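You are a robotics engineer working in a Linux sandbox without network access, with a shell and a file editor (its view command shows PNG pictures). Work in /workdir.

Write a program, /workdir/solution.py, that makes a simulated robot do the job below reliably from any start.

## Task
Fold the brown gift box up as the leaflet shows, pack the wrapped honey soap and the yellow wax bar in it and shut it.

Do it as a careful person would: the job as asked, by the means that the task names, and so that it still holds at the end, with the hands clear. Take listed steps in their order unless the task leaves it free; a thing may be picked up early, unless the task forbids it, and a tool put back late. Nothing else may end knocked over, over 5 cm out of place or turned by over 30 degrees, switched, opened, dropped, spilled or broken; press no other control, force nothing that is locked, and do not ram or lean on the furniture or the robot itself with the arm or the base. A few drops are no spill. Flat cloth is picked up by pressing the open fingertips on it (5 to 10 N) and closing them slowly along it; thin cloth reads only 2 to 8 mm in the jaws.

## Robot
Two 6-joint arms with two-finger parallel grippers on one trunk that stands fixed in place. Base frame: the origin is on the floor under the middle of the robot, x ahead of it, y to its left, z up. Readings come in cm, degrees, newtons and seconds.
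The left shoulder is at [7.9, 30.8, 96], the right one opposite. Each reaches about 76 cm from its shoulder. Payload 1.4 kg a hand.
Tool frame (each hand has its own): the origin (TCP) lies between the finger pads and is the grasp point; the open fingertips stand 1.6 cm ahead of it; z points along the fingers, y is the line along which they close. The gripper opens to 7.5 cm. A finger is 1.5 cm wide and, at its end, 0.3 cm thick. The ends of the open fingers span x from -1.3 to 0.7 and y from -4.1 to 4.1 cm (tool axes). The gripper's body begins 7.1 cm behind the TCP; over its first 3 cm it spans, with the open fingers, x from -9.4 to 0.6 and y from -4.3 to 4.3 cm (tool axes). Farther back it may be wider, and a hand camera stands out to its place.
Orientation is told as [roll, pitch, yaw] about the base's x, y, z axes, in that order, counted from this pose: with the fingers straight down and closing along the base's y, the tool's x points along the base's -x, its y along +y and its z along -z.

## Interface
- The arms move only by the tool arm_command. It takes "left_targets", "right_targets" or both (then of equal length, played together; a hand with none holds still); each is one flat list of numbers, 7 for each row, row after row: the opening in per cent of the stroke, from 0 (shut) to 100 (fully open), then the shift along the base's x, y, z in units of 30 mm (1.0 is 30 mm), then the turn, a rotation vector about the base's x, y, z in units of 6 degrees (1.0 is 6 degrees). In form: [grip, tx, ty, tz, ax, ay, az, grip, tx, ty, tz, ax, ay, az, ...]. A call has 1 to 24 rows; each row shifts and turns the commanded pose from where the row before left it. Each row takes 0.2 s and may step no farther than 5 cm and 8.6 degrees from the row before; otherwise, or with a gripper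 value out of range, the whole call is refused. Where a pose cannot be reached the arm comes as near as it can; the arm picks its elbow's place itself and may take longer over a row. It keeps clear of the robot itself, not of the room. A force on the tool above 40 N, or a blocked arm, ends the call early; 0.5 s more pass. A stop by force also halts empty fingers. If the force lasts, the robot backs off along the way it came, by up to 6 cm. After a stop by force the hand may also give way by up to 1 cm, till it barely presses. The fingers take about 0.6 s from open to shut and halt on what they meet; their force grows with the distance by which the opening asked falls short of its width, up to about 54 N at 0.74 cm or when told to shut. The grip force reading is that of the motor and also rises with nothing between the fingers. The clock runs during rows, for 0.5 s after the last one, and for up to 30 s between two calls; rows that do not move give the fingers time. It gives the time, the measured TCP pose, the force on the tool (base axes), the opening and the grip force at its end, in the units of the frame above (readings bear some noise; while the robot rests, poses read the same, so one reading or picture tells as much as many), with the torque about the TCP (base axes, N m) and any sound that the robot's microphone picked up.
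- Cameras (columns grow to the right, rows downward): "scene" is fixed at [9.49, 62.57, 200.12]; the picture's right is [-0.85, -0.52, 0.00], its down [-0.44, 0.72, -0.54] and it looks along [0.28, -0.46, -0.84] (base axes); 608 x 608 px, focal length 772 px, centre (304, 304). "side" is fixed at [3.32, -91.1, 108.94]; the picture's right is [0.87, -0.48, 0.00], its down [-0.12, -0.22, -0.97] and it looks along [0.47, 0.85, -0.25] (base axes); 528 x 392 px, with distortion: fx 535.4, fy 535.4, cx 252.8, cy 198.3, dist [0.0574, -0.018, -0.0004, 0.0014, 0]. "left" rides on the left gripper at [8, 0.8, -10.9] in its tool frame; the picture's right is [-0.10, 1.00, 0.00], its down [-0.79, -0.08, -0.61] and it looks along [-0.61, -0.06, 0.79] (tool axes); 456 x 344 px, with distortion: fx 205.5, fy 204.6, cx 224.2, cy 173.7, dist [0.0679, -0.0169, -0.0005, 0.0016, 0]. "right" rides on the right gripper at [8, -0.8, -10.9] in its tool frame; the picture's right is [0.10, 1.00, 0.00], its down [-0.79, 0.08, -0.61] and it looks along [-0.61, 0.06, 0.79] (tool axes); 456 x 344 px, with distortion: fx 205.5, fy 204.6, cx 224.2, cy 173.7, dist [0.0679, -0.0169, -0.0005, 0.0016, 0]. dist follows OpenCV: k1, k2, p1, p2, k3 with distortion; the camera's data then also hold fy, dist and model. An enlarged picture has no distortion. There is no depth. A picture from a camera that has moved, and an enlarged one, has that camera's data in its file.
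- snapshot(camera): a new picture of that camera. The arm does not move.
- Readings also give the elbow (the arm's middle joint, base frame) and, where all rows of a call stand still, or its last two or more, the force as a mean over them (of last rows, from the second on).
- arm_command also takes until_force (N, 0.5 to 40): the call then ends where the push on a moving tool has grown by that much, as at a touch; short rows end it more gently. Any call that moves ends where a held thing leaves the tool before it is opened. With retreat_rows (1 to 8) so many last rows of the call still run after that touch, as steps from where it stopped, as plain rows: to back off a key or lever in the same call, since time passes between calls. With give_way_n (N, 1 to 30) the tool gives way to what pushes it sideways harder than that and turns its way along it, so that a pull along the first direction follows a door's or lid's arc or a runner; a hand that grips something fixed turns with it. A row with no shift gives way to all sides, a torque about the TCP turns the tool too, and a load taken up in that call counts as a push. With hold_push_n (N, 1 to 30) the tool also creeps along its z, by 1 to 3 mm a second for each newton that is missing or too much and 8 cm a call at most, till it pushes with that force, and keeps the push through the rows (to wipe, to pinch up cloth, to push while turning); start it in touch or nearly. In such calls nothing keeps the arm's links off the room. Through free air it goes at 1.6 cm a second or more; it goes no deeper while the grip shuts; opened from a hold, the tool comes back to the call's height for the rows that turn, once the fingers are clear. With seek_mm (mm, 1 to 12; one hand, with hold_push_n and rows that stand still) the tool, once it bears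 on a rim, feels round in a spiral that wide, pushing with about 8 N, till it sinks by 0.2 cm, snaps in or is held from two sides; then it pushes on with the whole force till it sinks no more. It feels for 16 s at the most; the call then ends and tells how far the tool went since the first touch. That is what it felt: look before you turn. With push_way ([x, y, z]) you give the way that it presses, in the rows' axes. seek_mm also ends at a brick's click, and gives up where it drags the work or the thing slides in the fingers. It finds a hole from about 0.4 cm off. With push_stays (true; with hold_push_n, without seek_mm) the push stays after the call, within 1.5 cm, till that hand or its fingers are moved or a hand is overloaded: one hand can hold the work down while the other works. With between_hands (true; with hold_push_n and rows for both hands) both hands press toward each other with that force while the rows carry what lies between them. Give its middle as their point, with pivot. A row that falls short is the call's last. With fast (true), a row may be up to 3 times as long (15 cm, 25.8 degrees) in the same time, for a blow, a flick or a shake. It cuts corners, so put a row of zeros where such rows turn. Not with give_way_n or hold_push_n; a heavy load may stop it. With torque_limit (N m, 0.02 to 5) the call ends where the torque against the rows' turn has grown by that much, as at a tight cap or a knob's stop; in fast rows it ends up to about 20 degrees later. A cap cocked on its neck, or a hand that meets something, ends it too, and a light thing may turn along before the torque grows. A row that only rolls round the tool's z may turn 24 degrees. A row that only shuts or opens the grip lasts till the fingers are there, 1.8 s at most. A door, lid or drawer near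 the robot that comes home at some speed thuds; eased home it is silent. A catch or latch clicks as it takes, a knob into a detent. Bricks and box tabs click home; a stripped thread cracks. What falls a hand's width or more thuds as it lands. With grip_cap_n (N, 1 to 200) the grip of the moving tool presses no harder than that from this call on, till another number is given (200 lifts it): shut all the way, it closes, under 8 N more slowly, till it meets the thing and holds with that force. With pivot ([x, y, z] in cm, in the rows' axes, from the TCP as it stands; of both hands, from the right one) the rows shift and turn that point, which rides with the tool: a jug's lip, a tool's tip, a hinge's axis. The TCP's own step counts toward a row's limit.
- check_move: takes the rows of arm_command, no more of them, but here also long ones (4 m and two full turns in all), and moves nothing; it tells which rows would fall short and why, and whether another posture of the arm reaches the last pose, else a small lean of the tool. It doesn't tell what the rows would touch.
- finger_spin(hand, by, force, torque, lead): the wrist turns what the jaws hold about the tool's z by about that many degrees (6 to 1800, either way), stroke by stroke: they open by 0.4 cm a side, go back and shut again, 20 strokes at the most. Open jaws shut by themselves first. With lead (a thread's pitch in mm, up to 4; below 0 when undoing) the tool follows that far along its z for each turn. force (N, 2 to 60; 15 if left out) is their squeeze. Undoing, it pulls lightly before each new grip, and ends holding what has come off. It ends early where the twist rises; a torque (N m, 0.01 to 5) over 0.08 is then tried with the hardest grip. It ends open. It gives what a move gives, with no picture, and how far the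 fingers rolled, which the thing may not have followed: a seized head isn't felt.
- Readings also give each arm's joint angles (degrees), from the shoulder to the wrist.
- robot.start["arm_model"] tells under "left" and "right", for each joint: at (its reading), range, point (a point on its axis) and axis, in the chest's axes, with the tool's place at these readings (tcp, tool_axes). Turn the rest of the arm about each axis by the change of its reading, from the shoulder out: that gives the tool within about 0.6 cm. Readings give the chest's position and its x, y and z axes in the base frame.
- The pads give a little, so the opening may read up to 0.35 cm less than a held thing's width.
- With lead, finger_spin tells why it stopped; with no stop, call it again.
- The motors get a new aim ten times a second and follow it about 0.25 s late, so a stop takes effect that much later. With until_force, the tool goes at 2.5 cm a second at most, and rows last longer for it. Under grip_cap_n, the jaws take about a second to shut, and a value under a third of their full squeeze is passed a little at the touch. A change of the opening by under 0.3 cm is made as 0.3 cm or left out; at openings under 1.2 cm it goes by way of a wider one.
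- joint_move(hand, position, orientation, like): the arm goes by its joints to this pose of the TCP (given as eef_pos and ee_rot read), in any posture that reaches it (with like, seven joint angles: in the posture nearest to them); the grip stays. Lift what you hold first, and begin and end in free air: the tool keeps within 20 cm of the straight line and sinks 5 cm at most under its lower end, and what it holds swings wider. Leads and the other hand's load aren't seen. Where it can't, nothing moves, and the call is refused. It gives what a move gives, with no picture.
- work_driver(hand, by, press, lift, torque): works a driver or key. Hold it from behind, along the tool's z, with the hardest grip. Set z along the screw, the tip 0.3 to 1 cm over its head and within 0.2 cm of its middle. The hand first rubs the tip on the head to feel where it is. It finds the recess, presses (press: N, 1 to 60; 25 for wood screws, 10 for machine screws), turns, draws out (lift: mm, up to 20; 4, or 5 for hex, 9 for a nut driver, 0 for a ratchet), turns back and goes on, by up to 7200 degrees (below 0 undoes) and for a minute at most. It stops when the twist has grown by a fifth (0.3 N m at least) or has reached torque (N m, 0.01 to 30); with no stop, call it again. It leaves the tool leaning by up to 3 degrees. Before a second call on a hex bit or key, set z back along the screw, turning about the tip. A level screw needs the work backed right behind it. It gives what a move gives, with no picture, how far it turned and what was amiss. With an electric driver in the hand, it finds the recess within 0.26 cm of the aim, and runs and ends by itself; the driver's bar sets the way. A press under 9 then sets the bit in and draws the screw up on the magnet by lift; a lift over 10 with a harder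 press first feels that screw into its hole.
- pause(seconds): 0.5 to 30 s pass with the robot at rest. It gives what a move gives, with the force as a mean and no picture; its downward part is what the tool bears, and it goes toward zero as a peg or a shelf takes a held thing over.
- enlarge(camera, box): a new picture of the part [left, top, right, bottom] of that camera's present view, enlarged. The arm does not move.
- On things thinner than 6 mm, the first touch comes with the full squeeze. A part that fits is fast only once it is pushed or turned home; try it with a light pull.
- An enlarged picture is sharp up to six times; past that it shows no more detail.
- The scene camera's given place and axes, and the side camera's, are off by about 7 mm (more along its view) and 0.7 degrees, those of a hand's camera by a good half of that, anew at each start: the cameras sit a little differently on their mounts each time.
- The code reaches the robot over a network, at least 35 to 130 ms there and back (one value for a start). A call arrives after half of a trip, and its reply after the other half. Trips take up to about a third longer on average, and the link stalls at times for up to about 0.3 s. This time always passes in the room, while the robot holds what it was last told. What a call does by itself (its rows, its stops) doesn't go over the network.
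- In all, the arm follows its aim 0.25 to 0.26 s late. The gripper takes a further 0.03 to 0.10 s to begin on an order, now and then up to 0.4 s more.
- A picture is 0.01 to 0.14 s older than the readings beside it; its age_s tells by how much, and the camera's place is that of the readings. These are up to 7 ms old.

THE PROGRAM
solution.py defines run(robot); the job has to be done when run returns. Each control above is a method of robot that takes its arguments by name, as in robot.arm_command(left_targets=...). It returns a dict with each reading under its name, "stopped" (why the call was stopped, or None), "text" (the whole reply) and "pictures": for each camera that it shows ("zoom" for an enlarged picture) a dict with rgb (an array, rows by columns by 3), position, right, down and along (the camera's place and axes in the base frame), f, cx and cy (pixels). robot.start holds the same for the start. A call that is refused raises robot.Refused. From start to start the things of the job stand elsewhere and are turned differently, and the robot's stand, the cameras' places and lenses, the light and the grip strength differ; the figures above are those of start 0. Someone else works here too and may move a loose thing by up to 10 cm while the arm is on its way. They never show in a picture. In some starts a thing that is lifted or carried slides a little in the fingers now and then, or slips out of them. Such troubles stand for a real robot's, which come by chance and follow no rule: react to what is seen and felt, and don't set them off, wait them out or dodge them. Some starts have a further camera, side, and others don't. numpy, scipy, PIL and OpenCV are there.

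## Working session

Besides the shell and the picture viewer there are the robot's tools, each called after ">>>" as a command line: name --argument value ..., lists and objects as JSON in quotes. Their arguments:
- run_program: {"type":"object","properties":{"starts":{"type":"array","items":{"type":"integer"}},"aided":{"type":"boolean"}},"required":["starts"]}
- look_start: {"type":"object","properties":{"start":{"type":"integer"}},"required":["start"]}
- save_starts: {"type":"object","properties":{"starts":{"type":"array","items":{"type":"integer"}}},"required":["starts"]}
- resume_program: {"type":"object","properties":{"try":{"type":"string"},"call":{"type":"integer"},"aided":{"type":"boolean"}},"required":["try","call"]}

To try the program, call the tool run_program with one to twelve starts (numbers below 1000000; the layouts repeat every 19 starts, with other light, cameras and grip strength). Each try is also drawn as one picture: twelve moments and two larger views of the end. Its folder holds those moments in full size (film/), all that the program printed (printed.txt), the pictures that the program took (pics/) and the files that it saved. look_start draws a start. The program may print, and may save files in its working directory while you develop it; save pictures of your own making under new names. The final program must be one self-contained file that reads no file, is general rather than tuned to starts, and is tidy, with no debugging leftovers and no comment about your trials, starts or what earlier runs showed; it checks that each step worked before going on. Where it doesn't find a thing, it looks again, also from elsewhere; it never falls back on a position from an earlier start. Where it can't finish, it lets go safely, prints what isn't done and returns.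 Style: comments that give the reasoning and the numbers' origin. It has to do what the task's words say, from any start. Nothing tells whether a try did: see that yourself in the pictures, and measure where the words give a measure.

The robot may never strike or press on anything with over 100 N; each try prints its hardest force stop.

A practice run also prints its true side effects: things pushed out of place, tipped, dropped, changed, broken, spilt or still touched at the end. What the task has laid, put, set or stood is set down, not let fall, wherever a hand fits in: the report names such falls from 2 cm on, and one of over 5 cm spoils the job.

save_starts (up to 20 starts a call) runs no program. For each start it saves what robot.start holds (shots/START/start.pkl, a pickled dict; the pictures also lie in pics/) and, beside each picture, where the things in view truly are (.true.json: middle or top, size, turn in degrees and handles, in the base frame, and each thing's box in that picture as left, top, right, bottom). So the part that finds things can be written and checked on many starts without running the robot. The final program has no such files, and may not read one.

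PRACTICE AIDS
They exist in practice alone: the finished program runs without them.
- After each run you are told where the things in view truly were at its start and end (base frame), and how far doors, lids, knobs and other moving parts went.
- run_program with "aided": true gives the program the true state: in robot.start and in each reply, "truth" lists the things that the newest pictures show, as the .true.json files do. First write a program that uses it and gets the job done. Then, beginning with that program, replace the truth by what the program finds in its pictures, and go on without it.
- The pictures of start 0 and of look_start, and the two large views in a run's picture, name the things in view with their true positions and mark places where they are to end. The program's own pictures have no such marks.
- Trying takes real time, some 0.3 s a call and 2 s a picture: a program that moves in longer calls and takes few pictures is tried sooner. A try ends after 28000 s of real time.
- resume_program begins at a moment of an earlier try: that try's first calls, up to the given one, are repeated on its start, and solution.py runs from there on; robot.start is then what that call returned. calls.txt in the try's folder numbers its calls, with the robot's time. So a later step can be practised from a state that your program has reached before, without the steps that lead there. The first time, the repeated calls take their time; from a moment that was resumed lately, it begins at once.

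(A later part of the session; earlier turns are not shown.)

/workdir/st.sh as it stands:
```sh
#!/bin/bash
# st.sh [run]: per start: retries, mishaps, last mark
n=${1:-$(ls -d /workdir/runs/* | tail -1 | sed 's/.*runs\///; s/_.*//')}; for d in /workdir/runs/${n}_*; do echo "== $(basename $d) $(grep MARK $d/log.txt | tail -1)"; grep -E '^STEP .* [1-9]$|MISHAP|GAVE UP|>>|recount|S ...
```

>>> run_program --starts '[351,353,367,369,372,373,374,375,376,377]' --aided true

```text
start 351: the program ran to its end; ended at 1096 s after 667 calls; force stops 0; side effects: none; picture: runs/124_start351/film.png
truly, at the start (base frame, cm): brown gift box middle [36.1, 0.3, 74.1], turned -53.0 degrees; wrapped honey soap middle [36.4, 22.3, 75.0], turned 19.0 degrees; brown gift box inside top [36.4, 0.6, 74.3], turned -53.0 degrees; yellow wax bar middle [28.7, -21.8, 74.8], turned -19.0 degrees; brown gift box front wall middle [29.3, -4.8, 74.1], turned to 0.0 degrees (shut 90.0, open 0.0); brown gift box right front ear middle [36.2, -13.8, 74.1], turned to -0.0 degrees (shut 90.0, open 0.0); brown gift box right outer wall middle [43.6, -9.7, 74.1], turned to -0.0 degrees (shut 90.0, open 0.0); brown gift box right wall top middle [45.7, -12.4, 74.1], turned to 0.0 degrees (shut 90.0, open 0.0); brown gift box left front ear middle [22.5, 4.4, 74.1], turned to -0.0 degrees (shut 90.0, open 0.0); brown gift box right inner wall middle [47.8, -15.2, 74.1], turned to 0.0 degrees (shut 90.0, open 0.0); brown gift box right back ear middle [49.7, -3.7, 74.1], turned to 0.0 degrees (shut 90.0, open 0.0); brown gift box back wall middle [42.9, 5.5, 74.1], turned to -0.0 degrees (shut 90.0, open 0.0); brown gift box left outer wall middle [28.6, 10.3, 74.1],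 turned to -0.0 degrees (shut 90.0, open 0.0); brown gift box left wall top middle [26.5, 13.1, 74.1], turned to 0.0 degrees (shut 90.0, open 0.0); brown gift box left back ear middle [36.0, 14.5, 74.1], turned to 0.0 degrees (shut 90.0, open 0.0); brown gift box left inner wall middle [24.4, 15.8, 74.1], turned to 0.0 degrees (shut 90.0, open 0.0)
truly, at the end (base frame, cm): brown gift box middle [37.2, 1.1, 74.1], turned -90.0 degrees; wrapped honey soap middle [38.1, 3.6, 75.3], turned 1.0 degrees; brown gift box inside top [37.6, 1.1, 74.3], turned -90.0 degrees; yellow wax bar middle [37.9, -2.4, 75.1], turned 1.0 degrees; brown gift box left wall top middle [37.1, 10.1, 80.5], turned to 84.4 degrees (shut 90.0, open 0.0); brown gift box right wall top middle [37.2, -8.0, 80.5], turned to 83.6 degrees (shut 90.0, open 0.0); brown gift box left outer wall middle [37.1, 10.4, 77.3], turned to 89.6 degrees (shut 90.0, open 0.0); brown gift box left front ear middle [34.1, 10.0, 77.2], turned to 89.5 degrees (shut 90.0, open 0.0); brown gift box left inner wall middle [37.1, 9.7, 77.4], turned to 94.9 degrees (shut 90.0, open 0.0); brown gift box right outer wall middle [37.2, -8.3, 77.3], turned to 89.6 degrees (shut 90.0, open 0.0); brown gift box left back ear middle [40.1, 10.1, 77.1], turned to 89.5 degrees (shut 90.0, open 0.0); brown gift box right front ear middle [34.2, -8.0, 77.2], turned to 89.5 degrees (shut 90.0, open 0.0); brown gift box left lid wing middle [37.2, 8.8, 77.9], turned to 101.3 degrees (shut 90.0, open 0.0); brown gift box right inner wall middle [37.2, -7.6, 77.4], turned to 95.7 degrees (shut 90.0, open 0.0); brown gift box right back ear middle [40.2, -7.9, 77.1], turned to 89.5 degrees (shut 90.0, open 0.0); brown gift box right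 lid wing middle [37.3, -6.7, 77.9], turned to 101.8 degrees (shut 90.0, open 0.0)
truly, parts that move: brown gift box front wall turns from 90 (shut) to 0 (open) degrees: 0 at the start, 0 to 140.5 on the way, 89.2 at the end; brown gift box right front ear turns from 90 (shut) to 0 (open) degrees: -0 at the start, -11.5 to 148.9 on the way, 89.5 at the end; brown gift box right outer wall turns from 90 (shut) to 0 (open) degrees: -0 at the start, -0 to 90.4 on the way, 89.6 at the end; brown gift box right wall top turns from 90 (shut) to 0 (open) degrees: 0 at the start, 0 to 99.2 on the way, 83.6 at the end; brown gift box left front ear turns from 90 (shut) to 0 (open) degrees: -0 at the start, -11.5 to 147.7 on the way, 89.5 at the end; brown gift box right inner wall turns from 90 (shut) to 0 (open) degrees: 0 at the start, 0 to 109.3 on the way, 95.7 at the end; brown gift box right back ear turns from 90 (shut) to 0 (open) degrees: 0 at the start, -24.5 to 141.5 on the way, 89.5 at the end; brown gift box back wall turns from 90 (shut) to 0 (open) degrees: -0 at the start, -0.1 to 145.3 on the way, 91.2 at the end
The box is folded, packed and shut.

start 353: the program ran to its end; ended at 1096 s after 662 calls; force stops 0; side effects: none; picture: runs/124_start353/film.png
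truly, at the start (base frame, cm): brown gift box middle [48.9, 9.2, 74.1], turned 172.0 degrees; wrapped honey soap middle [34.1, 23.1, 75.0], turned -101.0 degrees; brown gift box inside top [48.8, 8.8, 74.3], turned 172.0 degrees; yellow wax bar middle [34.7, -20.4, 74.8], turned -13.0 degrees; brown gift box right lid wing middle [36.2, -6.2, 74.1], turned to 0.0 degrees (shut 90.0, open 0.0); brown gift box right inner wall middle [29.6, 11.8, 74.1], turned to 0.0 degrees (shut 90.0, open 0.0); brown gift box right back ear middle [36.5, 2.4, 74.1], turned to 0.0 degrees (shut 90.0, open 0.0); brown gift box right wall top middle [33.0, 11.4, 74.1], turned to 0.0 degrees (shut 90.0, open 0.0); brown gift box right outer wall middle [36.5, 10.9, 74.1], turned to -0.0 degrees (shut 90.0, open 0.0); brown gift box right front ear middle [38.7, 19.1, 74.1], turned to -0.0 degrees (shut 90.0, open 0.0); brown gift box lid middle [46.6, -7.6, 74.1], turned to -0.0 degrees (shut 90.0, open 0.0); brown gift box tuck flap middle [45.5, -15.5, 74.1], turned to -0.0 degrees (shut 90.0, open 0.0); brown gift box back wall middle [47.7, 0.7, 74.1], turned to -0.0 degrees (shut 90.0, open 0.0); brown gift box front wall middle [50.0, 17.7, 74.1], turned to 0.0 degrees (shut 90.0, open 0.0); brown gift box left lid wing middle [57.0, -9.0, 74.1], turned to 0.0 degrees (shut 90.0, open 0.0); brown gift box left back ear middle [59.0, -0.6, 74.1], turned to 0.0 degrees (shut 90.0, open 0.0)
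truly, at the end (base frame, cm): brown gift box middle [38.0, 0.2, 74.1], turned -91.0 degrees; wrapped honey soap middle [38.6, 2.9, 75.3], turned 179.0 degrees; brown gift box inside top [38.4, 0.2, 74.3], turned -91.0 degrees; yellow wax bar middle [38.4, -3.3, 75.1], turned -2.0 degrees; brown gift box left wall top middle [38.1, 9.2, 80.5], turned to 82.5 degrees (shut 90.0, open 0.0); brown gift box right wall top middle [37.9, -8.9, 80.5], turned to 82.4 degrees (shut 90.0, open 0.0); brown gift box left outer wall middle [38.1, 9.5, 77.3], turned to 89.6 degrees (shut 90.0, open 0.0); brown gift box left front ear middle [35.0, 9.2, 77.2], turned to 89.5 degrees (shut 90.0, open 0.0); brown gift box left inner wall middle [38.1, 8.8, 77.4], turned to 96.8 degrees (shut 90.0, open 0.0); brown gift box right outer wall middle [37.9, -9.2, 77.3], turned to 89.6 degrees (shut 90.0, open 0.0); brown gift box left back ear middle [41.0, 9.1, 77.1], turned to 89.5 degrees (shut 90.0, open 0.0); brown gift box right front ear middle [34.8, -8.8, 77.2], turned to 89.5 degrees (shut 90.0, open 0.0); brown gift box left lid wing middle [38.2, 7.8, 78.0], turned to 102.8 degrees (shut 90.0, open 0.0); brown gift box right inner wall middle [37.9, -8.5, 77.4], turned to 96.9 degrees (shut 90.0, open 0.0); brown gift box right back ear middle [40.8, -8.9, 77.1], turned to 89.5 degrees (shut 90.0, open 0.0); brown gift box right lid wing middle [38.0, -7.6, 77.9], turned to 100.9 degrees (shut 90.0, open 0.0)
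truly, parts that move: brown gift box right lid wing turns from 90 (shut) to 0 (open) degrees: 0 at the start, 0 to 168.3 on the way, 100.9 at the end; brown gift box right inner wall turns from 90 (shut) to 0 (open) degrees: 0 at the start, 0 to 109 on the way, 96.9 at the end; brown gift box right back ear turns from 90 (shut) to 0 (open) degrees: 0 at the start, -24.2 to 142 on the way, 89.5 at the end; brown gift box right wall top turns from 90 (shut) to 0 (open) degrees: 0 at the start, 0 to 98.8 on the way, 82.4 at the end; brown gift box right outer wall turns from 90 (shut) to 0 (open) degrees: -0 at the start, -0.4 to 90.4 on the way, 89.6 at the end; brown gift box right front ear turns from 90 (shut) to 0 (open) degrees: -0 at the start, -7.1 to 148.3 on the way, 89.5 at the end; brown gift box lid turns from 90 (shut) to 0 (open) degrees: -0 at the start, -4.9 to 91.4 on the way, 91.4 at the end; brown gift box tuck flap turns from 90 (shut) to 0 (open) degrees: -0 at the start, -0 to 115.2 on the way, 88.2 at the end
The box is folded, packed and shut.

start 367: the program ran to its end; ended at 1136 s after 695 calls; force stops 0; side effects: none; picture: runs/124_start367/film.png
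truly, at the start (base frame, cm): brown gift box middle [39.5, 9.1, 74.1], turned -88.0 degrees; wrapped honey soap middle [51.4, 29.1, 75.0], turned -164.0 degrees; brown gift box inside top [39.9, 9.1, 74.3], turned -88.0 degrees; yellow wax bar middle [60.0, -10.8, 74.8], turned -43.0 degrees; brown gift box left inner wall middle [38.9, 28.5, 74.1], turned to 0.0 degrees (shut 90.0, open 0.0); brown gift box left wall top middle [39.0, 25.1, 74.1], turned to 0.0 degrees (shut 90.0, open 0.0); brown gift box left front ear middle [30.7, 20.2, 74.1], turned to -0.0 degrees (shut 90.0, open 0.0); brown gift box left outer wall middle [39.1, 21.6, 74.1], turned to -0.0 degrees (shut 90.0, open 0.0); brown gift box right inner wall middle [40.0, -10.3, 74.1], turned to 0.0 degrees (shut 90.0, open 0.0)
truly, at the end (base frame, cm): brown gift box middle [39.2, -0.2, 74.1], turned -91.0 degrees; wrapped honey soap middle [39.8, 2.6, 75.3], turned 179.0 degrees; brown gift box inside top [39.6, -0.2, 74.3], turned -91.0 degrees; yellow wax bar middle [39.9, -3.7, 75.1], turned 1.0 degrees; brown gift box left wall top middle [39.4, 8.8, 80.5], turned to 82.3 degrees (shut 90.0, open 0.0); brown gift box right wall top middle [39.0, -9.2, 80.5], turned to 82.3 degrees (shut 90.0, open 0.0); brown gift box left front ear middle [36.3, 8.8, 77.2], turned to 89.5 degrees (shut 90.0, open 0.0); brown gift box left outer wall middle [39.4, 9.1, 77.3], turned to 89.6 degrees (shut 90.0, open 0.0); brown gift box right outer wall middle [39.0, -9.6, 77.3], turned to 89.6 degrees (shut 90.0, open 0.0); brown gift box right front ear middle [36.0, -9.2, 77.2], turned to 89.5 degrees (shut 90.0, open 0.0); brown gift box left inner wall middle [39.4, 8.4, 77.4], turned to 96.9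 degrees (shut 90.0, open 0.0); brown gift box right inner wall middle [39.1, -8.9, 77.4], turned to 97.0 degrees (shut 90.0, open 0.0); brown gift box left back ear middle [42.3, 8.7, 77.1], turned to 89.5 degrees (shut 90.0, open 0.0); brown gift box left lid wing middle [39.5, 7.5, 77.9], turned to 101.7 degrees (shut 90.0, open 0.0); brown gift box right back ear middle [42.0, -9.3, 77.1], turned to 89.5 degrees (shut 90.0, open 0.0); brown gift box right lid wing middle [39.2, -7.9, 78.0], turned to 102.8 degrees (shut 90.0, open 0.0)
truly, parts that move: brown gift box left inner wall turns from 90 (shut) to 0 (open) degrees: 0 at the start, -0.3 to 111.8 on the way, 96.9 at the end; brown gift box left wall top turns from 90 (shut) to 0 (open) degrees: 0 at the start, -0.4 to 99.4 on the way, 82.3 at the end; brown gift box left front ear turns from 90 (shut) to 0 (open) degrees: -0 at the start, -9.1 to 147.7 on the way, 89.5 at the end; brown gift box left outer wall turns from 90 (shut) to 0 (open) degrees: -0 at the start, -0.1 to 90.4 on the way, 89.6 at the end; brown gift box right inner wall turns from 90 (shut) to 0 (open) degrees: 0 at the start, 0 to 109.5 on the way, 97 at the end; brown gift box left back ear turns from 90 (shut) to 0 (open) degrees: 0 at the start, -24.3 to 141.8 on the way, 89.5 at the end; brown gift box left lid wing turns from 90 (shut) to 0 (open) degrees: 0 at the start, 0 to 170.4 on the way, 101.7 at the end; brown gift box front wall turns from 90 (shut) to 0 (open) degrees: 0 at the start, 0 to 139.3 on the way, 89.2 at the end
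The box is folded, packed and shut.

start 369: the program ran to its end; ended at 1105 s after 634 calls; force stops 0; side effects: none; picture: runs/124_start369/film.png
truly, at the start (base frame, cm): brown gift box middle [35.2, 5.3, 74.1], turned 145.0 degrees; wrapped honey soap middle [23.9, 24.6, 75.0], turned 136.0 degrees; brown gift box inside top [35.0, 5.0, 74.3], turned 145.0 degrees; yellow wax bar middle [34.9, -36.4, 74.8], turned 172.0 degrees; brown gift box left lid wing middle [34.3, -14.6, 74.1], turned to 0.0 degrees (shut 90.0, open 0.0); brown gift box left back ear middle [39.8, -8.1, 74.1], turned to 0.0 degrees (shut 90.0, open 0.0); brown gift box lid middle [25.6, -8.6, 74.1], turned to -0.0 degrees (shut 90.0, open 0.0); brown gift box tuck flap middle [21.1, -15.3, 74.1], turned to -0.0 degrees (shut 90.0, open 0.0); brown gift box right outer wall middle [24.9, 12.4, 74.1], turned to -0.0 degrees (shut 90.0, open 0.0); brown gift box back wall middle [30.4, -1.7, 74.1], turned to -0.0 degrees (shut 90.0, open 0.0); brown gift box right wall top middle [22.0, 14.4, 74.1], turned to -0.0 degrees (shut 90.0, open 0.0); brown gift box right back ear middle [21.1, 4.8, 74.1], turned to 0.0 degrees (shut 90.0, open 0.0); brown gift box left outer wall middle [45.5, -1.8, 74.1], turned to -0.0 degrees (shut 90.0, open 0.0); brown gift box right inner wall middle [19.2, 16.3, 74.1], turned to 0.0 degrees (shut 90.0, open 0.0); brown gift box left wall top middle [48.4, -3.7, 74.1], turned to 0.0 degrees (shut 90.0, open 0.0); brown gift box right front ear middle [30.6, 18.7, 74.1], turned to -0.0 degrees (shut 90.0, open 0.0)
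truly, at the end (base frame, cm): brown gift box middle [38.0, 0.3, 74.1], turned -91.0 degrees; wrapped honey soap middle [39.2, 2.8, 75.3], turned 178.0 degrees; brown gift box inside top [38.4, 0.3, 74.3], turned -91.0 degrees; yellow wax bar middle [38.7, -3.2, 75.1], turned 178.0 degrees; brown gift box left wall top middle [38.1, 9.4, 80.5], turned to 82.0 degrees (shut 90.0, open 0.0); brown gift box right wall top middle [37.9, -8.7, 80.5], turned to 81.8 degrees (shut 90.0, open 0.0); brown gift box left outer wall middle [38.2, 9.7, 77.3], turned to 89.6 degrees (shut 90.0, open 0.0); brown gift box left front ear middle [35.1, 9.4, 77.2], turned to 89.5 degrees (shut 90.0, open 0.0); brown gift box left inner wall middle [38.1, 9.0, 77.4], turned to 97.3 degrees (shut 90.0, open 0.0); brown gift box right outer wall middle [37.9, -9.0, 77.3], turned to 89.6 degrees (shut 90.0, open 0.0); brown gift box right front ear middle [34.8, -8.6, 77.2], turned to 89.5 degrees (shut 90.0, open 0.0); brown gift box left back ear middle [41.1, 9.3, 77.1], turned to 89.5 degrees (shut 90.0, open 0.0); brown gift box left lid wing middle [38.2, 8.1, 77.9], turned to 101.3 degrees (shut 90.0, open 0.0); brown gift box right inner wall middle [37.9, -8.3, 77.5], turned to 97.5 degrees (shut 90.0, open 0.0); brown gift box right back ear middle [40.9, -8.7, 77.1], turned to 89.5 degrees (shut 90.0, open 0.0); brown gift box right lid wing middle [38.0, -7.4, 78.0], turned to 102.9 degrees (shut 90.0, open 0.0)
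truly, parts that move: brown gift box left lid wing turns from 90 (shut) to 0 (open) degrees: 0 at the start, 0 to 170.5 on the way, 101.3 at the end; brown gift box left back ear turns from 90 (shut) to 0 (open) degrees: 0 at the start, -23.5 to 143 on the way, 89.5 at the end; brown gift box lid turns from 90 (shut) to 0 (open) degrees: -0 at the start, -5.8 to 91.3 on the way, 91.3 at the end; brown gift box tuck flap turns from 90 (shut) to 0 (open) degrees: -0 at the start, -0 to 115.2 on the way, 88.3 at the end; brown gift box right outer wall turns from 90 (shut) to 0 (open) degrees: -0 at the start, -0 to 90.4 on the way, 89.6 at the end; brown gift box back wall turns from 90 (shut) to 0 (open) degrees: -0 at the start, -0.1 to 144.9 on the way, 91.2 at the end; brown gift box right wall top turns from 90 (shut) to 0 (open) degrees: -0 at the start, -0.1 to 98.7 on the way, 81.8 at the end; brown gift box right back ear turns from 90 (shut) to 0 (open) degrees: 0 at the start, -23.5 to 143 on the way, 89.5 at the end
The box is folded, packed and shut.

start 372: the program ran to its end; ended at 1105 s after 660 calls; force stops 0; side effects: none; picture: runs/124_start372/film.png
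truly, at the start (base frame, cm): brown gift box middle [48.9, 9.2, 74.1], turned 172.0 degrees; wrapped honey soap middle [34.1, 23.1, 75.0], turned -101.0 degrees; brown gift box inside top [48.8, 8.8, 74.3], turned 172.0 degrees; yellow wax bar middle [34.7, -20.4, 74.8], turned -13.0 degrees; brown gift box right inner wall middle [29.6, 11.8, 74.1], turned to 0.0 degrees (shut 90.0, open 0.0); brown gift box right wall top middle [33.0, 11.4, 74.1], turned to 0.0 degrees (shut 90.0, open 0.0); brown gift box right front ear middle [38.7, 19.1, 74.1], turned to -0.0 degrees (shut 90.0, open 0.0); brown gift box right outer wall middle [36.5, 10.9, 74.1], turned to -0.0 degrees (shut 90.0, open 0.0); brown gift box right back ear middle [36.5, 2.4, 74.1], turned to 0.0 degrees (shut 90.0, open 0.0); brown gift box front wall middle [50.0, 17.7, 74.1], turned to 0.0 degrees (shut 90.0, open 0.0); brown gift box right lid wing middle [36.2, -6.2, 74.1], turned to 0.0 degrees (shut 90.0, open 0.0); brown gift box back wall middle [47.7, 0.7, 74.1], turned to -0.0 degrees (shut 90.0, open 0.0); brown gift box tuck flap middle [45.5, -15.5, 74.1], turned to -0.0 degrees (shut 90.0, open 0.0); brown gift box lid middle [46.6, -7.6, 74.1], turned to -0.0 degrees (shut 90.0, open 0.0); brown gift box left front ear middle [61.3, 16.0, 74.1], turned to -0.0 degrees (shut 90.0, open 0.0); brown gift box left outer wall middle [61.3, 7.6, 74.1], turned to -0.0 degrees (shut 90.0, open 0.0)
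truly, at the end (base frame, cm): brown gift box middle [38.0, -0.4, 74.1], turned -89.0 degrees; wrapped honey soap middle [38.7, 2.4, 75.3], turned -178.0 degrees; brown gift box inside top [38.4, -0.4, 74.3], turned -89.0 degrees; yellow wax bar middle [38.9, -3.7, 75.1], turned 2.0 degrees; brown gift box right wall top middle [38.2, -9.4, 80.5], turned to 81.5 degrees (shut 90.0, open 0.0); brown gift box left wall top middle [37.8, 8.6, 80.5], turned to 82.5 degrees (shut 90.0, open 0.0); brown gift box right outer wall middle [38.2, -9.7, 77.3], turned to 89.6 degrees (shut 90.0, open 0.0); brown gift box left outer wall middle [37.8, 9.0, 77.3], turned to 89.6 degrees (shut 90.0, open 0.0); brown gift box right front ear middle [35.1, -9.5, 77.2], turned to 89.5 degrees (shut 90.0, open 0.0); brown gift box left front ear middle [34.8, 8.6, 77.2], turned to 89.5 degrees (shut 90.0, open 0.0); brown gift box right inner wall middle [38.2, -9.0, 77.5], turned to 97.8 degrees (shut 90.0, open 0.0); brown gift box left inner wall middle [37.8, 8.3, 77.4], turned to 96.8 degrees (shut 90.0, open 0.0); brown gift box left back ear middle [40.8, 8.7, 77.1], turned to 89.5 degrees (shut 90.0, open 0.0); brown gift box right back ear middle [41.1, -9.3, 77.1], turned to 89.5 degrees (shut 90.0, open 0.0); brown gift box right lid wing middle [38.3, -8.1, 78.0], turned to 103.1 degrees (shut 90.0, open 0.0); brown gift box left lid wing middle [37.9, 7.4, 77.9], turned to 100.9 degrees (shut 90.0, open 0.0)
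truly, parts that move: brown gift box right inner wall turns from 90 (shut) to 0 (open) degrees: 0 at the start, 0 to 111.2 on the way, 97.8 at the end; brown gift box right wall top turns from 90 (shut) to 0 (open) degrees: 0 at the start, 0 to 99 on the way, 81.5 at the end; brown gift box right front ear turns from 90 (shut) to 0 (open) degrees: -0 at the start, -6.1 to 147.7 on the way, 89.5 at the end; brown gift box right outer wall turns from 90 (shut) to 0 (open) degrees: -0 at the start, -0.4 to 90.4 on the way, 89.6 at the end; brown gift box right back ear turns from 90 (shut) to 0 (open) degrees: 0 at the start, -22.8 to 140.4 on the way, 89.5 at the end; brown gift box front wall turns from 90 (shut) to 0 (open) degrees: 0 at the start, 0 to 137.9 on the way, 89.3 at the end; brown gift box right lid wing turns from 90 (shut) to 0 (open) degrees: 0 at the start, 0 to 172 on the way, 103.1 at the end; brown gift box back wall turns from 90 (shut) to 0 (open) degrees: -0 at the start, -0 to 144.6 on the way, 91.1 at the end
The box is folded, packed and shut.

start 373: the program ran to its end; ended at 1128 s after 704 calls; force stops 0; side effects: none; picture: runs/124_start373/film.png
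truly, at the start (base frame, cm): brown gift box middle [36.1, 12.3, 74.1], turned 79.0 degrees; wrapped honey soap middle [51.8, 46.3, 75.0], turned 100.0 degrees; brown gift box inside top [35.7, 12.4, 74.3], turned 79.0 degrees; yellow wax bar middle [45.2, -20.5, 74.8], turned 93.0 degrees; brown gift box left inner wall middle [32.3, -6.7, 74.1], turned to 0.0 degrees (shut 90.0, open 0.0); brown gift box left wall top middle [33.0, -3.3, 74.1], turned to 0.0 degrees (shut 90.0, open 0.0); brown gift box left back ear middle [25.6, 2.8, 74.1], turned to 0.0 degrees (shut 90.0, open 0.0); brown gift box left outer wall middle [33.7, 0.1, 74.1], turned to -0.0 degrees (shut 90.0, open 0.0); brown gift box left lid wing middle [17.4, 5.3, 74.1], turned to 0.0 degrees (shut 90.0, open 0.0); brown gift box left front ear middle [42.1, -0.5, 74.1], turned to -0.0 degrees (shut 90.0, open 0.0); brown gift box back wall middle [27.7, 14.0, 74.1], turned to -0.0 degrees (shut 90.0, open 0.0); brown gift box lid middle [19.5, 15.6, 74.1], turned to -0.0 degrees (shut 90.0, open 0.0); brown gift box front wall middle [44.5, 10.7, 74.1], turned to 0.0 degrees (shut 90.0, open 0.0); brown gift box tuck flap middle [11.6, 17.2, 74.1], turned to -0.0 degrees (shut 90.0, open 0.0); brown gift box right back ear middle [30.1, 25.1, 74.1], turned to 0.0 degrees (shut 90.0, open 0.0); brown gift box right lid wing middle [21.5, 26.0, 74.1], turned to 0.0 degrees (shut 90.0, open 0.0)
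truly, at the end (base frame, cm): brown gift box middle [38.0, -0.3, 74.1], turned -88.0 degrees; wrapped honey soap middle [38.6, 2.3, 75.3], turned -178.0 degrees; brown gift box inside top [38.4, -0.2, 74.3], turned -88.0 degrees; yellow wax bar middle [38.9, -3.7, 75.1], turned -179.0 degrees; brown gift box left wall top middle [37.7, 8.8, 80.5], turned to 83.0 degrees (shut 90.0, open 0.0); brown gift box right wall top middle [38.2, -9.3, 80.5], turned to 83.4 degrees (shut 90.0, open 0.0); brown gift box left outer wall middle [37.7, 9.1, 77.3], turned to 89.6 degrees (shut 90.0, open 0.0); brown gift box right outer wall middle [38.3, -9.6, 77.3], turned to 89.6 degrees (shut 90.0, open 0.0); brown gift box left front ear middle [34.6, 8.7, 77.2], turned to 89.5 degrees (shut 90.0, open 0.0); brown gift box right front ear middle [35.2, -9.4, 77.2], turned to 89.5 degrees (shut 90.0, open 0.0); brown gift box left inner wall middle [37.7, 8.4, 77.4], turned to 96.3 degrees (shut 90.0, open 0.0); brown gift box right inner wall middle [38.2, -8.9, 77.4], turned to 95.9 degrees (shut 90.0, open 0.0); brown gift box left back ear middle [40.6, 8.8, 77.1], turned to 89.5 degrees (shut 90.0, open 0.0); brown gift box left lid wing middle [37.8, 7.4, 78.0], turned to 103.0 degrees (shut 90.0, open 0.0); brown gift box right back ear middle [41.2, -9.2, 77.1], turned to 89.5 degrees (shut 90.0, open 0.0); brown gift box right lid wing middle [38.3, -8.0, 77.9], turned to 101.8 degrees (shut 90.0, open 0.0)
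truly, parts that move: brown gift box left inner wall turns from 90 (shut) to 0 (open) degrees: 0 at the start, -0.1 to 108.1 on the way, 96.3 at the end; brown gift box left wall top turns from 90 (shut) to 0 (open) degrees: 0 at the start, 0 to 99.3 on the way, 83 at the end; brown gift box left back ear turns from 90 (shut) to 0 (open) degrees: 0 at the start, -22 to 142.9 on the way, 89.5 at the end; brown gift box left outer wall turns from 90 (shut) to 0 (open) degrees: -0 at the start, -0 to 90.4 on the way, 89.6 at the end; brown gift box left lid wing turns from 90 (shut) to 0 (open) degrees: 0 at the start, 0 to 172 on the way, 103 at the end; brown gift box left front ear turns from 90 (shut) to 0 (open) degrees: -0 at the start, -9.2 to 148.4 on the way, 89.5 at the end; brown gift box back wall turns from 90 (shut) to 0 (open) degrees: -0 at the start, -0.1 to 144.4 on the way, 91.1 at the end; brown gift box lid turns from 90 (shut) to 0 (open) degrees: -0 at the start, -5.4 to 91.4 on the way, 91.4 at the end
Trying to pack the soap and the wax bar: the wax bar could not be gripped.
The box is folded, packed and shut.

start 374: the program ran to its end; ended at 1118 s after 656 calls; force stops 0; side effects: none; picture: runs/124_start374/film.png
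truly, at the start (base frame, cm): brown gift box middle [44.0, 3.5, 74.1], turned -138.0 degrees; wrapped honey soap middle [61.5, 36.3, 75.0], turned -55.0 degrees; brown gift box inside top [44.2, 3.2, 74.3], turned -138.0 degrees; yellow wax bar middle [34.6, -28.5, 74.8], turned 78.0 degrees; brown gift box right inner wall middle [29.6, -9.5, 74.1], turned to 0.0 degrees (shut 90.0, open 0.0); brown gift box right wall top middle [32.1, -7.2, 74.1], turned to 0.0 degrees (shut 90.0, open 0.0); brown gift box right outer wall middle [34.7, -4.9, 74.1], turned to -0.0 degrees (shut 90.0, open 0.0); brown gift box right front ear middle [29.9, 2.1, 74.1], turned to -0.0 degrees (shut 90.0, open 0.0); brown gift box right back ear middle [41.2, -10.3, 74.1], turned to 0.0 degrees (shut 90.0, open 0.0); brown gift box right lid wing middle [47.6, -16.1, 74.1], turned to 0.0 degrees (shut 90.0, open 0.0); brown gift box front wall middle [38.2, 9.8, 74.1], turned to 0.0 degrees (shut 90.0, open 0.0); brown gift box back wall middle [49.7, -2.8, 74.1], turned to -0.0 degrees (shut 90.0, open 0.0); brown gift box lid middle [55.4, -9.0, 74.1], turned to -0.0 degrees (shut 90.0, open 0.0); brown gift box left front ear middle [46.7, 17.4, 74.1], turned to -0.0 degrees (shut 90.0, open 0.0); brown gift box tuck flap middle [60.8, -14.9, 74.1], turned to -0.0 degrees (shut 90.0, open 0.0); brown gift box left outer wall middle [53.2, 12.0, 74.1], turned to -0.0 degrees (shut 90.0, open 0.0)
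truly, at the end (base frame, cm): brown gift box middle [37.6, 0.2, 74.1], turned -91.0 degrees; wrapped honey soap middle [38.6, 3.0, 75.3], turned 0.0 degrees; brown gift box inside top [38.0, 0.2, 74.3], turned -91.0 degrees; yellow wax bar middle [38.4, -3.4, 75.1], turned -1.0 degrees; brown gift box left wall top middle [37.8, 9.2, 80.5], turned to 84.0 degrees (shut 90.0, open 0.0); brown gift box right wall top middle [37.5, -8.8, 80.5], turned to 82.4 degrees (shut 90.0, open 0.0); brown gift box left outer wall middle [37.8, 9.5, 77.3], turned to 89.6 degrees (shut 90.0, open 0.0); brown gift box left front ear middle [34.7, 9.2, 77.2], turned to 89.5 degrees (shut 90.0, open 0.0); brown gift box left inner wall middle [37.8, 8.8, 77.4], turned to 95.4 degrees (shut 90.0, open 0.0); brown gift box right outer wall middle [37.5, -9.2, 77.3], turned to 89.6 degrees (shut 90.0, open 0.0); brown gift box right front ear middle [34.4, -8.8, 77.2], turned to 89.5 degrees (shut 90.0, open 0.0); brown gift box left back ear middle [40.7, 9.1, 77.1], turned to 89.5 degrees (shut 90.0, open 0.0); brown gift box left lid wing middle [37.9, 7.9, 77.9], turned to 100.8 degrees (shut 90.0, open 0.0); brown gift box right inner wall middle [37.5, -8.5, 77.4], turned to 96.8 degrees (shut 90.0, open 0.0); brown gift box right back ear middle [40.4, -8.9, 77.1], turned to 89.5 degrees (shut 90.0, open 0.0); brown gift box right lid wing middle [37.6, -7.5, 78.0], turned to 102.7 degrees (shut 90.0, open 0.0)
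truly, parts that move: brown gift box right inner wall turns from 90 (shut) to 0 (open) degrees: 0 at the start, 0 to 110.6 on the way, 96.8 at the end; brown gift box right wall top turns from 90 (shut) to 0 (open) degrees: 0 at the start, -0.1 to 99.2 on the way, 82.4 at the end; brown gift box right outer wall turns from 90 (shut) to 0 (open) degrees: -0 at the start, -0.1 to 90.4 on the way, 89.6 at the end; brown gift box right front ear turns from 90 (shut) to 0 (open) degrees: -0 at the start, -7.4 to 147.4 on the way, 89.5 at the end; brown gift box right back ear turns from 90 (shut) to 0 (open) degrees: 0 at the start, -24.6 to 140.2 on the way, 89.5 at the end; brown gift box right lid wing turns from 90 (shut) to 0 (open) degrees: 0 at the start, 0 to 171.7 on the way, 102.7 at the end; brown gift box front wall turns from 90 (shut) to 0 (open) degrees: 0 at the start, 0 to 138.5 on the way, 89.2 at the end; brown gift box back wall turns from 90 (shut) to 0 (open) degrees: -0 at the start, -0.1 to 145.3 on the way, 91.2 at the end
The box is folded, packed and shut.

start 375: the program ran to its end; ended at 1124 s after 677 calls; force stops 0; side effects: none; picture: runs/124_start375/film.png
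truly, at the start (base frame, cm): brown gift box middle [45.1, 11.7, 74.1], turned 143.0 degrees; wrapped honey soap middle [39.2, 34.0, 75.0], turned -14.0 degrees; brown gift box inside top [44.9, 11.4, 74.3], turned 143.0 degrees; yellow wax bar middle [34.3, -22.4, 74.8], turned 87.0 degrees; brown gift box right wall top middle [32.4, 21.4, 74.1], turned to 0.0 degrees (shut 90.0, open 0.0); brown gift box right inner wall middle [29.7, 23.5, 74.1], turned to 0.0 degrees (shut 90.0, open 0.0); brown gift box tuck flap middle [30.0, -8.2, 74.1], turned to -0.0 degrees (shut 90.0, open 0.0); brown gift box right outer wall middle [35.2, 19.3, 74.1], turned to -0.0 degrees (shut 90.0, open 0.0); brown gift box lid middle [34.9, -1.8, 74.1], turned to -0.0 degrees (shut 90.0, open 0.0); brown gift box right lid wing middle [26.5, 4.6, 74.1], turned to 0.0 degrees (shut 90.0, open 0.0); brown gift box right front ear middle [41.2, 25.3, 74.1], turned to -0.0 degrees (shut 90.0, open 0.0); brown gift box right back ear middle [31.0, 11.9, 74.1], turned to 0.0 degrees (shut 90.0, open 0.0); brown gift box back wall middle [39.9, 4.9, 74.1], turned to -0.0 degrees (shut 90.0, open 0.0); brown gift box left lid wing middle [43.2, -8.2, 74.1], turned to 0.0 degrees (shut 90.0, open 0.0); brown gift box front wall middle [50.3, 18.5, 74.1], turned to 0.0 degrees (shut 90.0, open 0.0); brown gift box left back ear middle [49.1, -1.9, 74.1], turned to 0.0 degrees (shut 90.0, open 0.0)
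truly, at the end (base frame, cm): brown gift box middle [37.4, 0.5, 74.1], turned -89.0 degrees; wrapped honey soap middle [37.9, 3.2, 75.3], turned 1.0 degrees; brown gift box inside top [37.8, 0.5, 74.3], turned -89.0 degrees; yellow wax bar middle [38.4, -2.9, 75.1], turned 1.0 degrees; brown gift box left wall top middle [37.3, 9.5, 80.5], turned to 82.8 degrees (shut 90.0, open 0.0); brown gift box right wall top middle [37.6, -8.5, 80.5], turned to 84.5 degrees (shut 90.0, open 0.0); brown gift box left outer wall middle [37.3, 9.8, 77.3], turned to 89.6 degrees (shut 90.0, open 0.0); brown gift box left front ear middle [34.2, 9.5, 77.2], turned to 89.5 degrees (shut 90.0, open 0.0); brown gift box left inner wall middle [37.3, 9.1, 77.4], turned to 96.5 degrees (shut 90.0, open 0.0); brown gift box left back ear middle [40.2, 9.6, 77.1], turned to 89.5 degrees (shut 90.0, open 0.0); brown gift box right outer wall middle [37.6, -8.9, 77.3], turned to 89.6 degrees (shut 90.0, open 0.0); brown gift box left lid wing middle [37.4, 8.2, 77.9], turned to 101.6 degrees (shut 90.0, open 0.0); brown gift box right front ear middle [34.5, -8.6, 77.2], turned to 89.5 degrees (shut 90.0, open 0.0); brown gift box right inner wall middle [37.6, -8.1, 77.4], turned to 94.8 degrees (shut 90.0, open 0.0); brown gift box right back ear middle [40.5, -8.5, 77.1], turned to 89.5 degrees (shut 90.0, open 0.0); brown gift box right lid wing middle [37.7, -7.2, 77.9], turned to 101.7 degrees (shut 90.0, open 0.0)
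truly, parts that move: brown gift box right wall top turns from 90 (shut) to 0 (open) degrees: 0 at the start, -0.1 to 99 on the way, 84.5 at the end; brown gift box right inner wall turns from 90 (shut) to 0 (open) degrees: 0 at the start, 0 to 99.2 on the way, 94.8 at the end; brown gift box tuck flap turns from 90 (shut) to 0 (open) degrees: -0 at the start, -0 to 115.2 on the way, 88.1 at the end; brown gift box right outer wall turns from 90 (shut) to 0 (open) degrees: -0 at the start, -0 to 90.4 on the way, 89.6 at the end; brown gift box lid turns from 90 (shut) to 0 (open) degrees: -0 at the start, -5 to 91.5 on the way, 91.5 at the end; brown gift box right lid wing turns from 90 (shut) to 0 (open) degrees: 0 at the start, 0 to 170 on the way, 101.7 at the end; brown gift box right front ear turns from 90 (shut) to 0 (open) degrees: -0 at the start, -8.8 to 149.4 on the way, 89.5 at the end; brown gift box right back ear turns from 90 (shut) to 0 (open) degrees: 0 at the start, -21.8 to 141.5 on the way, 89.5 at the end
The box is folded, packed and shut.

start 376: the program ran to its end; ended at 1070 s after 627 calls; force stops 0; side effects: none; picture: runs/124_start376/film.png
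truly, at the start (base frame, cm): brown gift box middle [33.4, -0.6, 74.1], turned -14.0 degrees; wrapped honey soap middle [45.7, 46.3, 75.0], turned 114.0 degrees; brown gift box inside top [33.5, -0.2, 74.3], turned -14.0 degrees; yellow wax bar middle [31.9, -22.1, 74.8], turned -24.0 degrees; brown gift box front wall middle [31.4, -8.9, 74.1], turned to 0.0 degrees (shut 90.0, open 0.0); brown gift box left front ear middle [20.3, -6.1, 74.1], turned to -0.0 degrees (shut 90.0, open 0.0); brown gift box left outer wall middle [21.2, 2.3, 74.1], turned to -0.0 degrees (shut 90.0, open 0.0); brown gift box left wall top middle [17.8, 3.1, 74.1], turned to -0.0 degrees (shut 90.0, open 0.0); brown gift box back wall middle [35.4, 7.7, 74.1], turned to -0.0 degrees (shut 90.0, open 0.0); brown gift box left inner wall middle [14.5, 3.9, 74.1], turned to -0.0 degrees (shut 90.0, open 0.0); brown gift box left back ear middle [24.3, 10.2, 74.1], turned to 0.0 degrees (shut 90.0, open 0.0); brown gift box right front ear middle [42.5, -11.4, 74.1], turned to -0.0 degrees (shut 90.0, open 0.0); brown gift box left lid wing middle [27.1, 18.3, 74.1], turned to 0.0 degrees (shut 90.0, open 0.0); brown gift box right outer wall middle [45.5, -3.5, 74.1], turned to -0.0 degrees (shut 90.0, open 0.0); brown gift box lid middle [37.3, 15.9, 74.1], turned to -0.0 degrees (shut 90.0, open 0.0); brown gift box tuck flap middle [39.2, 23.7, 74.1], turned to -0.0 degrees (shut 90.0, open 0.0)
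truly, at the end (base frame, cm): brown gift box middle [37.9, 1.1, 74.1], turned -90.0 degrees; wrapped honey soap middle [38.4, 3.8, 75.3], turned -179.0 degrees; brown gift box inside top [38.3, 1.1, 74.3], turned -90.0 degrees; yellow wax bar middle [38.7, -2.4, 75.1], turned -1.0 degrees; brown gift box left wall top middle [37.9, 10.1, 80.5], turned to 83.0 degrees (shut 90.0, open 0.0); brown gift box right wall top middle [38.0, -8.0, 80.5], turned to 81.7 degrees (shut 90.0, open 0.0); brown gift box left outer wall middle [37.9, 10.4, 77.3], turned to 89.6 degrees (shut 90.0, open 0.0); brown gift box left front ear middle [34.8, 10.0, 77.2], turned to 89.5 degrees (shut 90.0, open 0.0); brown gift box left inner wall middle [37.9, 9.7, 77.4], turned to 96.3 degrees (shut 90.0, open 0.0); brown gift box left back ear middle [40.8, 10.1, 77.1], turned to 89.5 degrees (shut 90.0, open 0.0); brown gift box right outer wall middle [38.0, -8.3, 77.3], turned to 89.6 degrees (shut 90.0, open 0.0); brown gift box left lid wing middle [38.0, 8.7, 78.0], turned to 103.0 degrees (shut 90.0, open 0.0); brown gift box right front ear middle [35.0, -8.0, 77.2], turned to 89.5 degrees (shut 90.0, open 0.0); brown gift box right inner wall middle [38.0, -7.6, 77.5], turned to 97.5 degrees (shut 90.0, open 0.0); brown gift box right back ear middle [41.0, -7.9, 77.1], turned to 89.5 degrees (shut 90.0, open 0.0); brown gift box right lid wing middle [38.1, -6.6, 78.0], turned to 102.2 degrees (shut 90.0, open 0.0)
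truly, parts that move: brown gift box front wall turns from 90 (shut) to 0 (open) degrees: 0 at the start, 0 to 138.8 on the way, 89.2 at the end; brown gift box left front ear turns from 90 (shut) to 0 (open) degrees: -0 at the start, -8 to 146.9 on the way, 89.5 at the end; brown gift box left outer wall turns from 90 (shut) to 0 (open) degrees: -0 at the start, -0 to 90.4 on the way, 89.6 at the end; brown gift box left wall top turns from 90 (shut) to 0 (open) degrees: -0 at the start, -0.3 to 99.3 on the way, 83 at the end; brown gift box back wall turns from 90 (shut) to 0 (open) degrees: -0 at the start, -0.1 to 144.3 on the way, 91.2 at the end; brown gift box left inner wall turns from 90 (shut) to 0 (open) degrees: -0 at the start, -0.2 to 108.3 on the way, 96.3 at the end; brown gift box left back ear turns from 90 (shut) to 0 (open) degrees: 0 at the start, -22 to 140.2 on the way, 89.5 at the end; brown gift box right front ear turns from 90 (shut) to 0 (open) degrees: -0 at the start, -8 to 147.4 on the way, 89.5 at the end
The box is folded, packed and shut.

start 377: the program ran to its end; ended at 1190 s after 733 calls; force stops 0; side effects: none; picture: runs/124_start377/film.png
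truly, at the start (base frame, cm): brown gift box middle [42.6, -4.9, 74.1], turned -51.0 degrees; wrapped honey soap middle [24.4, 34.5, 75.0], turned -150.0 degrees; brown gift box inside top [42.9, -4.6, 74.3], turned -51.0 degrees; yellow wax bar middle [35.3, -30.1, 74.8], turned 12.0 degrees; brown gift box front wall middle [36.0, -10.2, 74.1], turned to 0.0 degrees (shut 90.0, open 0.0); brown gift box left inner wall middle [30.4, 10.2, 74.1], turned to 0.0 degrees (shut 90.0, open 0.0); brown gift box left wall top middle [32.6, 7.6, 74.1], turned to 0.0 degrees (shut 90.0, open 0.0); brown gift box left outer wall middle [34.8, 4.9, 74.1], turned to -0.0 degrees (shut 90.0, open 0.0); brown gift box left front ear middle [28.9, -1.3, 74.1], turned to -0.0 degrees (shut 90.0, open 0.0); brown gift box right front ear middle [43.2, -19.0, 74.1], turned to -0.0 degrees (shut 90.0, open 0.0); brown gift box left back ear middle [42.0, 9.2, 74.1], turned to 0.0 degrees (shut 90.0, open 0.0); brown gift box right outer wall middle [50.4, -14.6, 74.1], turned to -0.0 degrees (shut 90.0, open 0.0); brown gift box right wall top middle [52.6, -17.3, 74.1], turned to 0.0 degrees (shut 90.0, open 0.0); brown gift box back wall middle [49.3, 0.5, 74.1], turned to -0.0 degrees (shut 90.0, open 0.0); brown gift box left lid wing middle [49.2, 13.9, 74.1], turned to 0.0 degrees (shut 90.0, open 0.0); brown gift box right inner wall middle [54.8, -20.0, 74.1], turned to 0.0 degrees (shut 90.0, open 0.0)
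truly, at the end (base frame, cm): brown gift box middle [37.3, 1.0, 74.1], turned -89.0 degrees; wrapped honey soap middle [38.0, 3.6, 75.3], turned 180.0 degrees; brown gift box inside top [37.7, 1.0, 74.3], turned -89.0 degrees; yellow wax bar middle [37.9, -2.7, 75.1], turned 1.0 degrees; brown gift box left wall top middle [37.1, 10.0, 80.5], turned to 81.8 degrees (shut 90.0, open 0.0); brown gift box left outer wall middle [37.1, 10.3, 77.3], turned to 89.6 degrees (shut 90.0, open 0.0); brown gift box right wall top middle [37.5, -8.1, 80.5], turned to 81.7 degrees (shut 90.0, open 0.0); brown gift box left front ear middle [34.1, 9.9, 77.2], turned to 89.5 degrees (shut 90.0, open 0.0); brown gift box left inner wall middle [37.1, 9.6, 77.5], turned to 97.5 degrees (shut 90.0, open 0.0); brown gift box left back ear middle [40.1, 10.0, 77.1], turned to 89.5 degrees (shut 90.0, open 0.0); brown gift box left lid wing middle [37.3, 8.6, 78.0], turned to 103.0 degrees (shut 90.0, open 0.0); brown gift box right outer wall middle [37.5, -8.4, 77.3], turned to 89.6 degrees (shut 90.0, open 0.0); brown gift box right front ear middle [34.4, -8.1, 77.2], turned to 89.5 degrees (shut 90.0, open 0.0); brown gift box right inner wall middle [37.5, -7.7, 77.5], turned to 97.5 degrees (shut 90.0, open 0.0); brown gift box right back ear middle [40.4, -8.0, 77.1], turned to 89.5 degrees (shut 90.0, open 0.0); brown gift box right lid wing middle [37.6, -6.8, 77.9], turned to 101.3 degrees (shut 90.0, open 0.0)
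truly, parts that move: brown gift box front wall turns from 90 (shut) to 0 (open) degrees: 0 at the start, 0 to 139.8 on the way, 89.2 at the end; brown gift box left inner wall turns from 90 (shut) to 0 (open) degrees: 0 at the start, -0.1 to 111.2 on the way, 97.5 at the end; brown gift box left wall top turns from 90 (shut) to 0 (open) degrees: 0 at the start, -0.2 to 99.2 on the way, 81.8 at the end; brown gift box left outer wall turns from 90 (shut) to 0 (open) degrees: -0 at the start, -0 to 90.4 on the way, 89.6 at the end; brown gift box left front ear turns from 90 (shut) to 0 (open) degrees: -0 at the start, -10.1 to 146.3 on the way, 89.5 at the end; brown gift box right front ear turns from 90 (shut) to 0 (open) degrees: -0 at the start, -10.1 to 150.6 on the way, 89.5 at the end; brown gift box left back ear turns from 90 (shut) to 0 (open) degrees: 0 at the start, -22.9 to 140.5 on the way, 89.5 at the end; brown gift box right outer wall turns from 90 (shut) to 0 (open) degrees: -0 at the start, -0 to 90.4 on the way, 89.6 at the end
Trying to pack the soap and the wax bar: the wax bar could not be gripped.
The box is folded, packed and shut.
```

```bash
cd /workdir && sed -i "s/| grep -v 'heard: \*a\* \*click'/| grep -v 'heard: *a* *click\\\\|row 1 (.*held thing left\\\\|^recount.*True\\\\|pack the soap and the wax bar 1'/" st.sh; ./st.sh; grep -h "MARK A" runs/124*/log.txt
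```

```text
== 124_start351 MARK shut call 667 t 1095.30 cpu 44 MB 273
PEEK end 667 37.2 1.1 -90.0 0.0 Rwi=102 Lwi=101
== 124_start353 MARK shut call 662 t 1095.40 cpu 40 MB 274
PEEK end 662 38.0 0.2 -91.0 0.0 Rwi=101 Lwi=103
== 124_start367 MARK shut call 695 t 1135.30 cpu 43 MB 282
PEEK end 695 39.2 -0.2 -91.0 0.0 Rwi=103 Lwi=102
== 124_start369 MARK shut call 634 t 1104.40 cpu 39 MB 282
PEEK end 634 38.0 0.3 -91.0 0.0 Rwi=103 Lwi=101
== 124_start372 MARK shut call 660 t 1104.40 cpu 39 MB 273
PEEK end 660 38.0 -0.4 -89.0 0.0 Rwi=103 Lwi=101
== 124_start373 MARK shut call 704 t 1128.10 cpu 45 MB 279
MISHAP 504 the wax bar could not be gripped
STEP pack the soap and the wax bar 2
PEEK end 704 38.0 -0.3 -88.0 0.0 Rwi=102 Lwi=103
== 124_start374 MARK shut call 656 t 1117.80 cpu 40 MB 282
PEEK end 656 37.6 0.2 -91.0 0.0 Rwi=103 Lwi=101
== 124_start375 MARK shut call 677 t 1123.70 cpu 39 MB 278
PEEK end 677 37.4 0.5 -89.0 0.0 Rwi=102 Lwi=102
== 124_start376 MARK shut call 627 t 1069.50 cpu 44 MB 281
PEEK end 627 37.9 1.1 -90.0 0.0 Rwi=102 Lwi=103
== 124_start377 MARK shut call 733 t 1189.60 cpu 48 MB 278
MISHAP 541 the wax bar could not be gripped
STEP pack the soap and the wax bar 2
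PEEK end 733 37.3 1.0 -89.0 0.0 Rwi=101 Lwi=103
MARK A call 173 t 188.70 cpu 9 MB 273
MARK A call 166 t 185.20 cpu 9 MB 274
MARK A call 190 t 215.50 cpu 9 MB 282
MARK A call 144 t 167.60 cpu 8 MB 282
MARK A call 166 t 187.00 cpu 8 MB 273
MARK A call 153 t 173.10 cpu 9 MB 279
MARK A call 151 t 174.00 cpu 9 MB 282
MARK A call 173 t 192.20 cpu 9 MB 278
MARK A call 137 t 152.50 cpu 8 MB 281
MARK A call 172 t 193.70 cpu 9 MB 278
```

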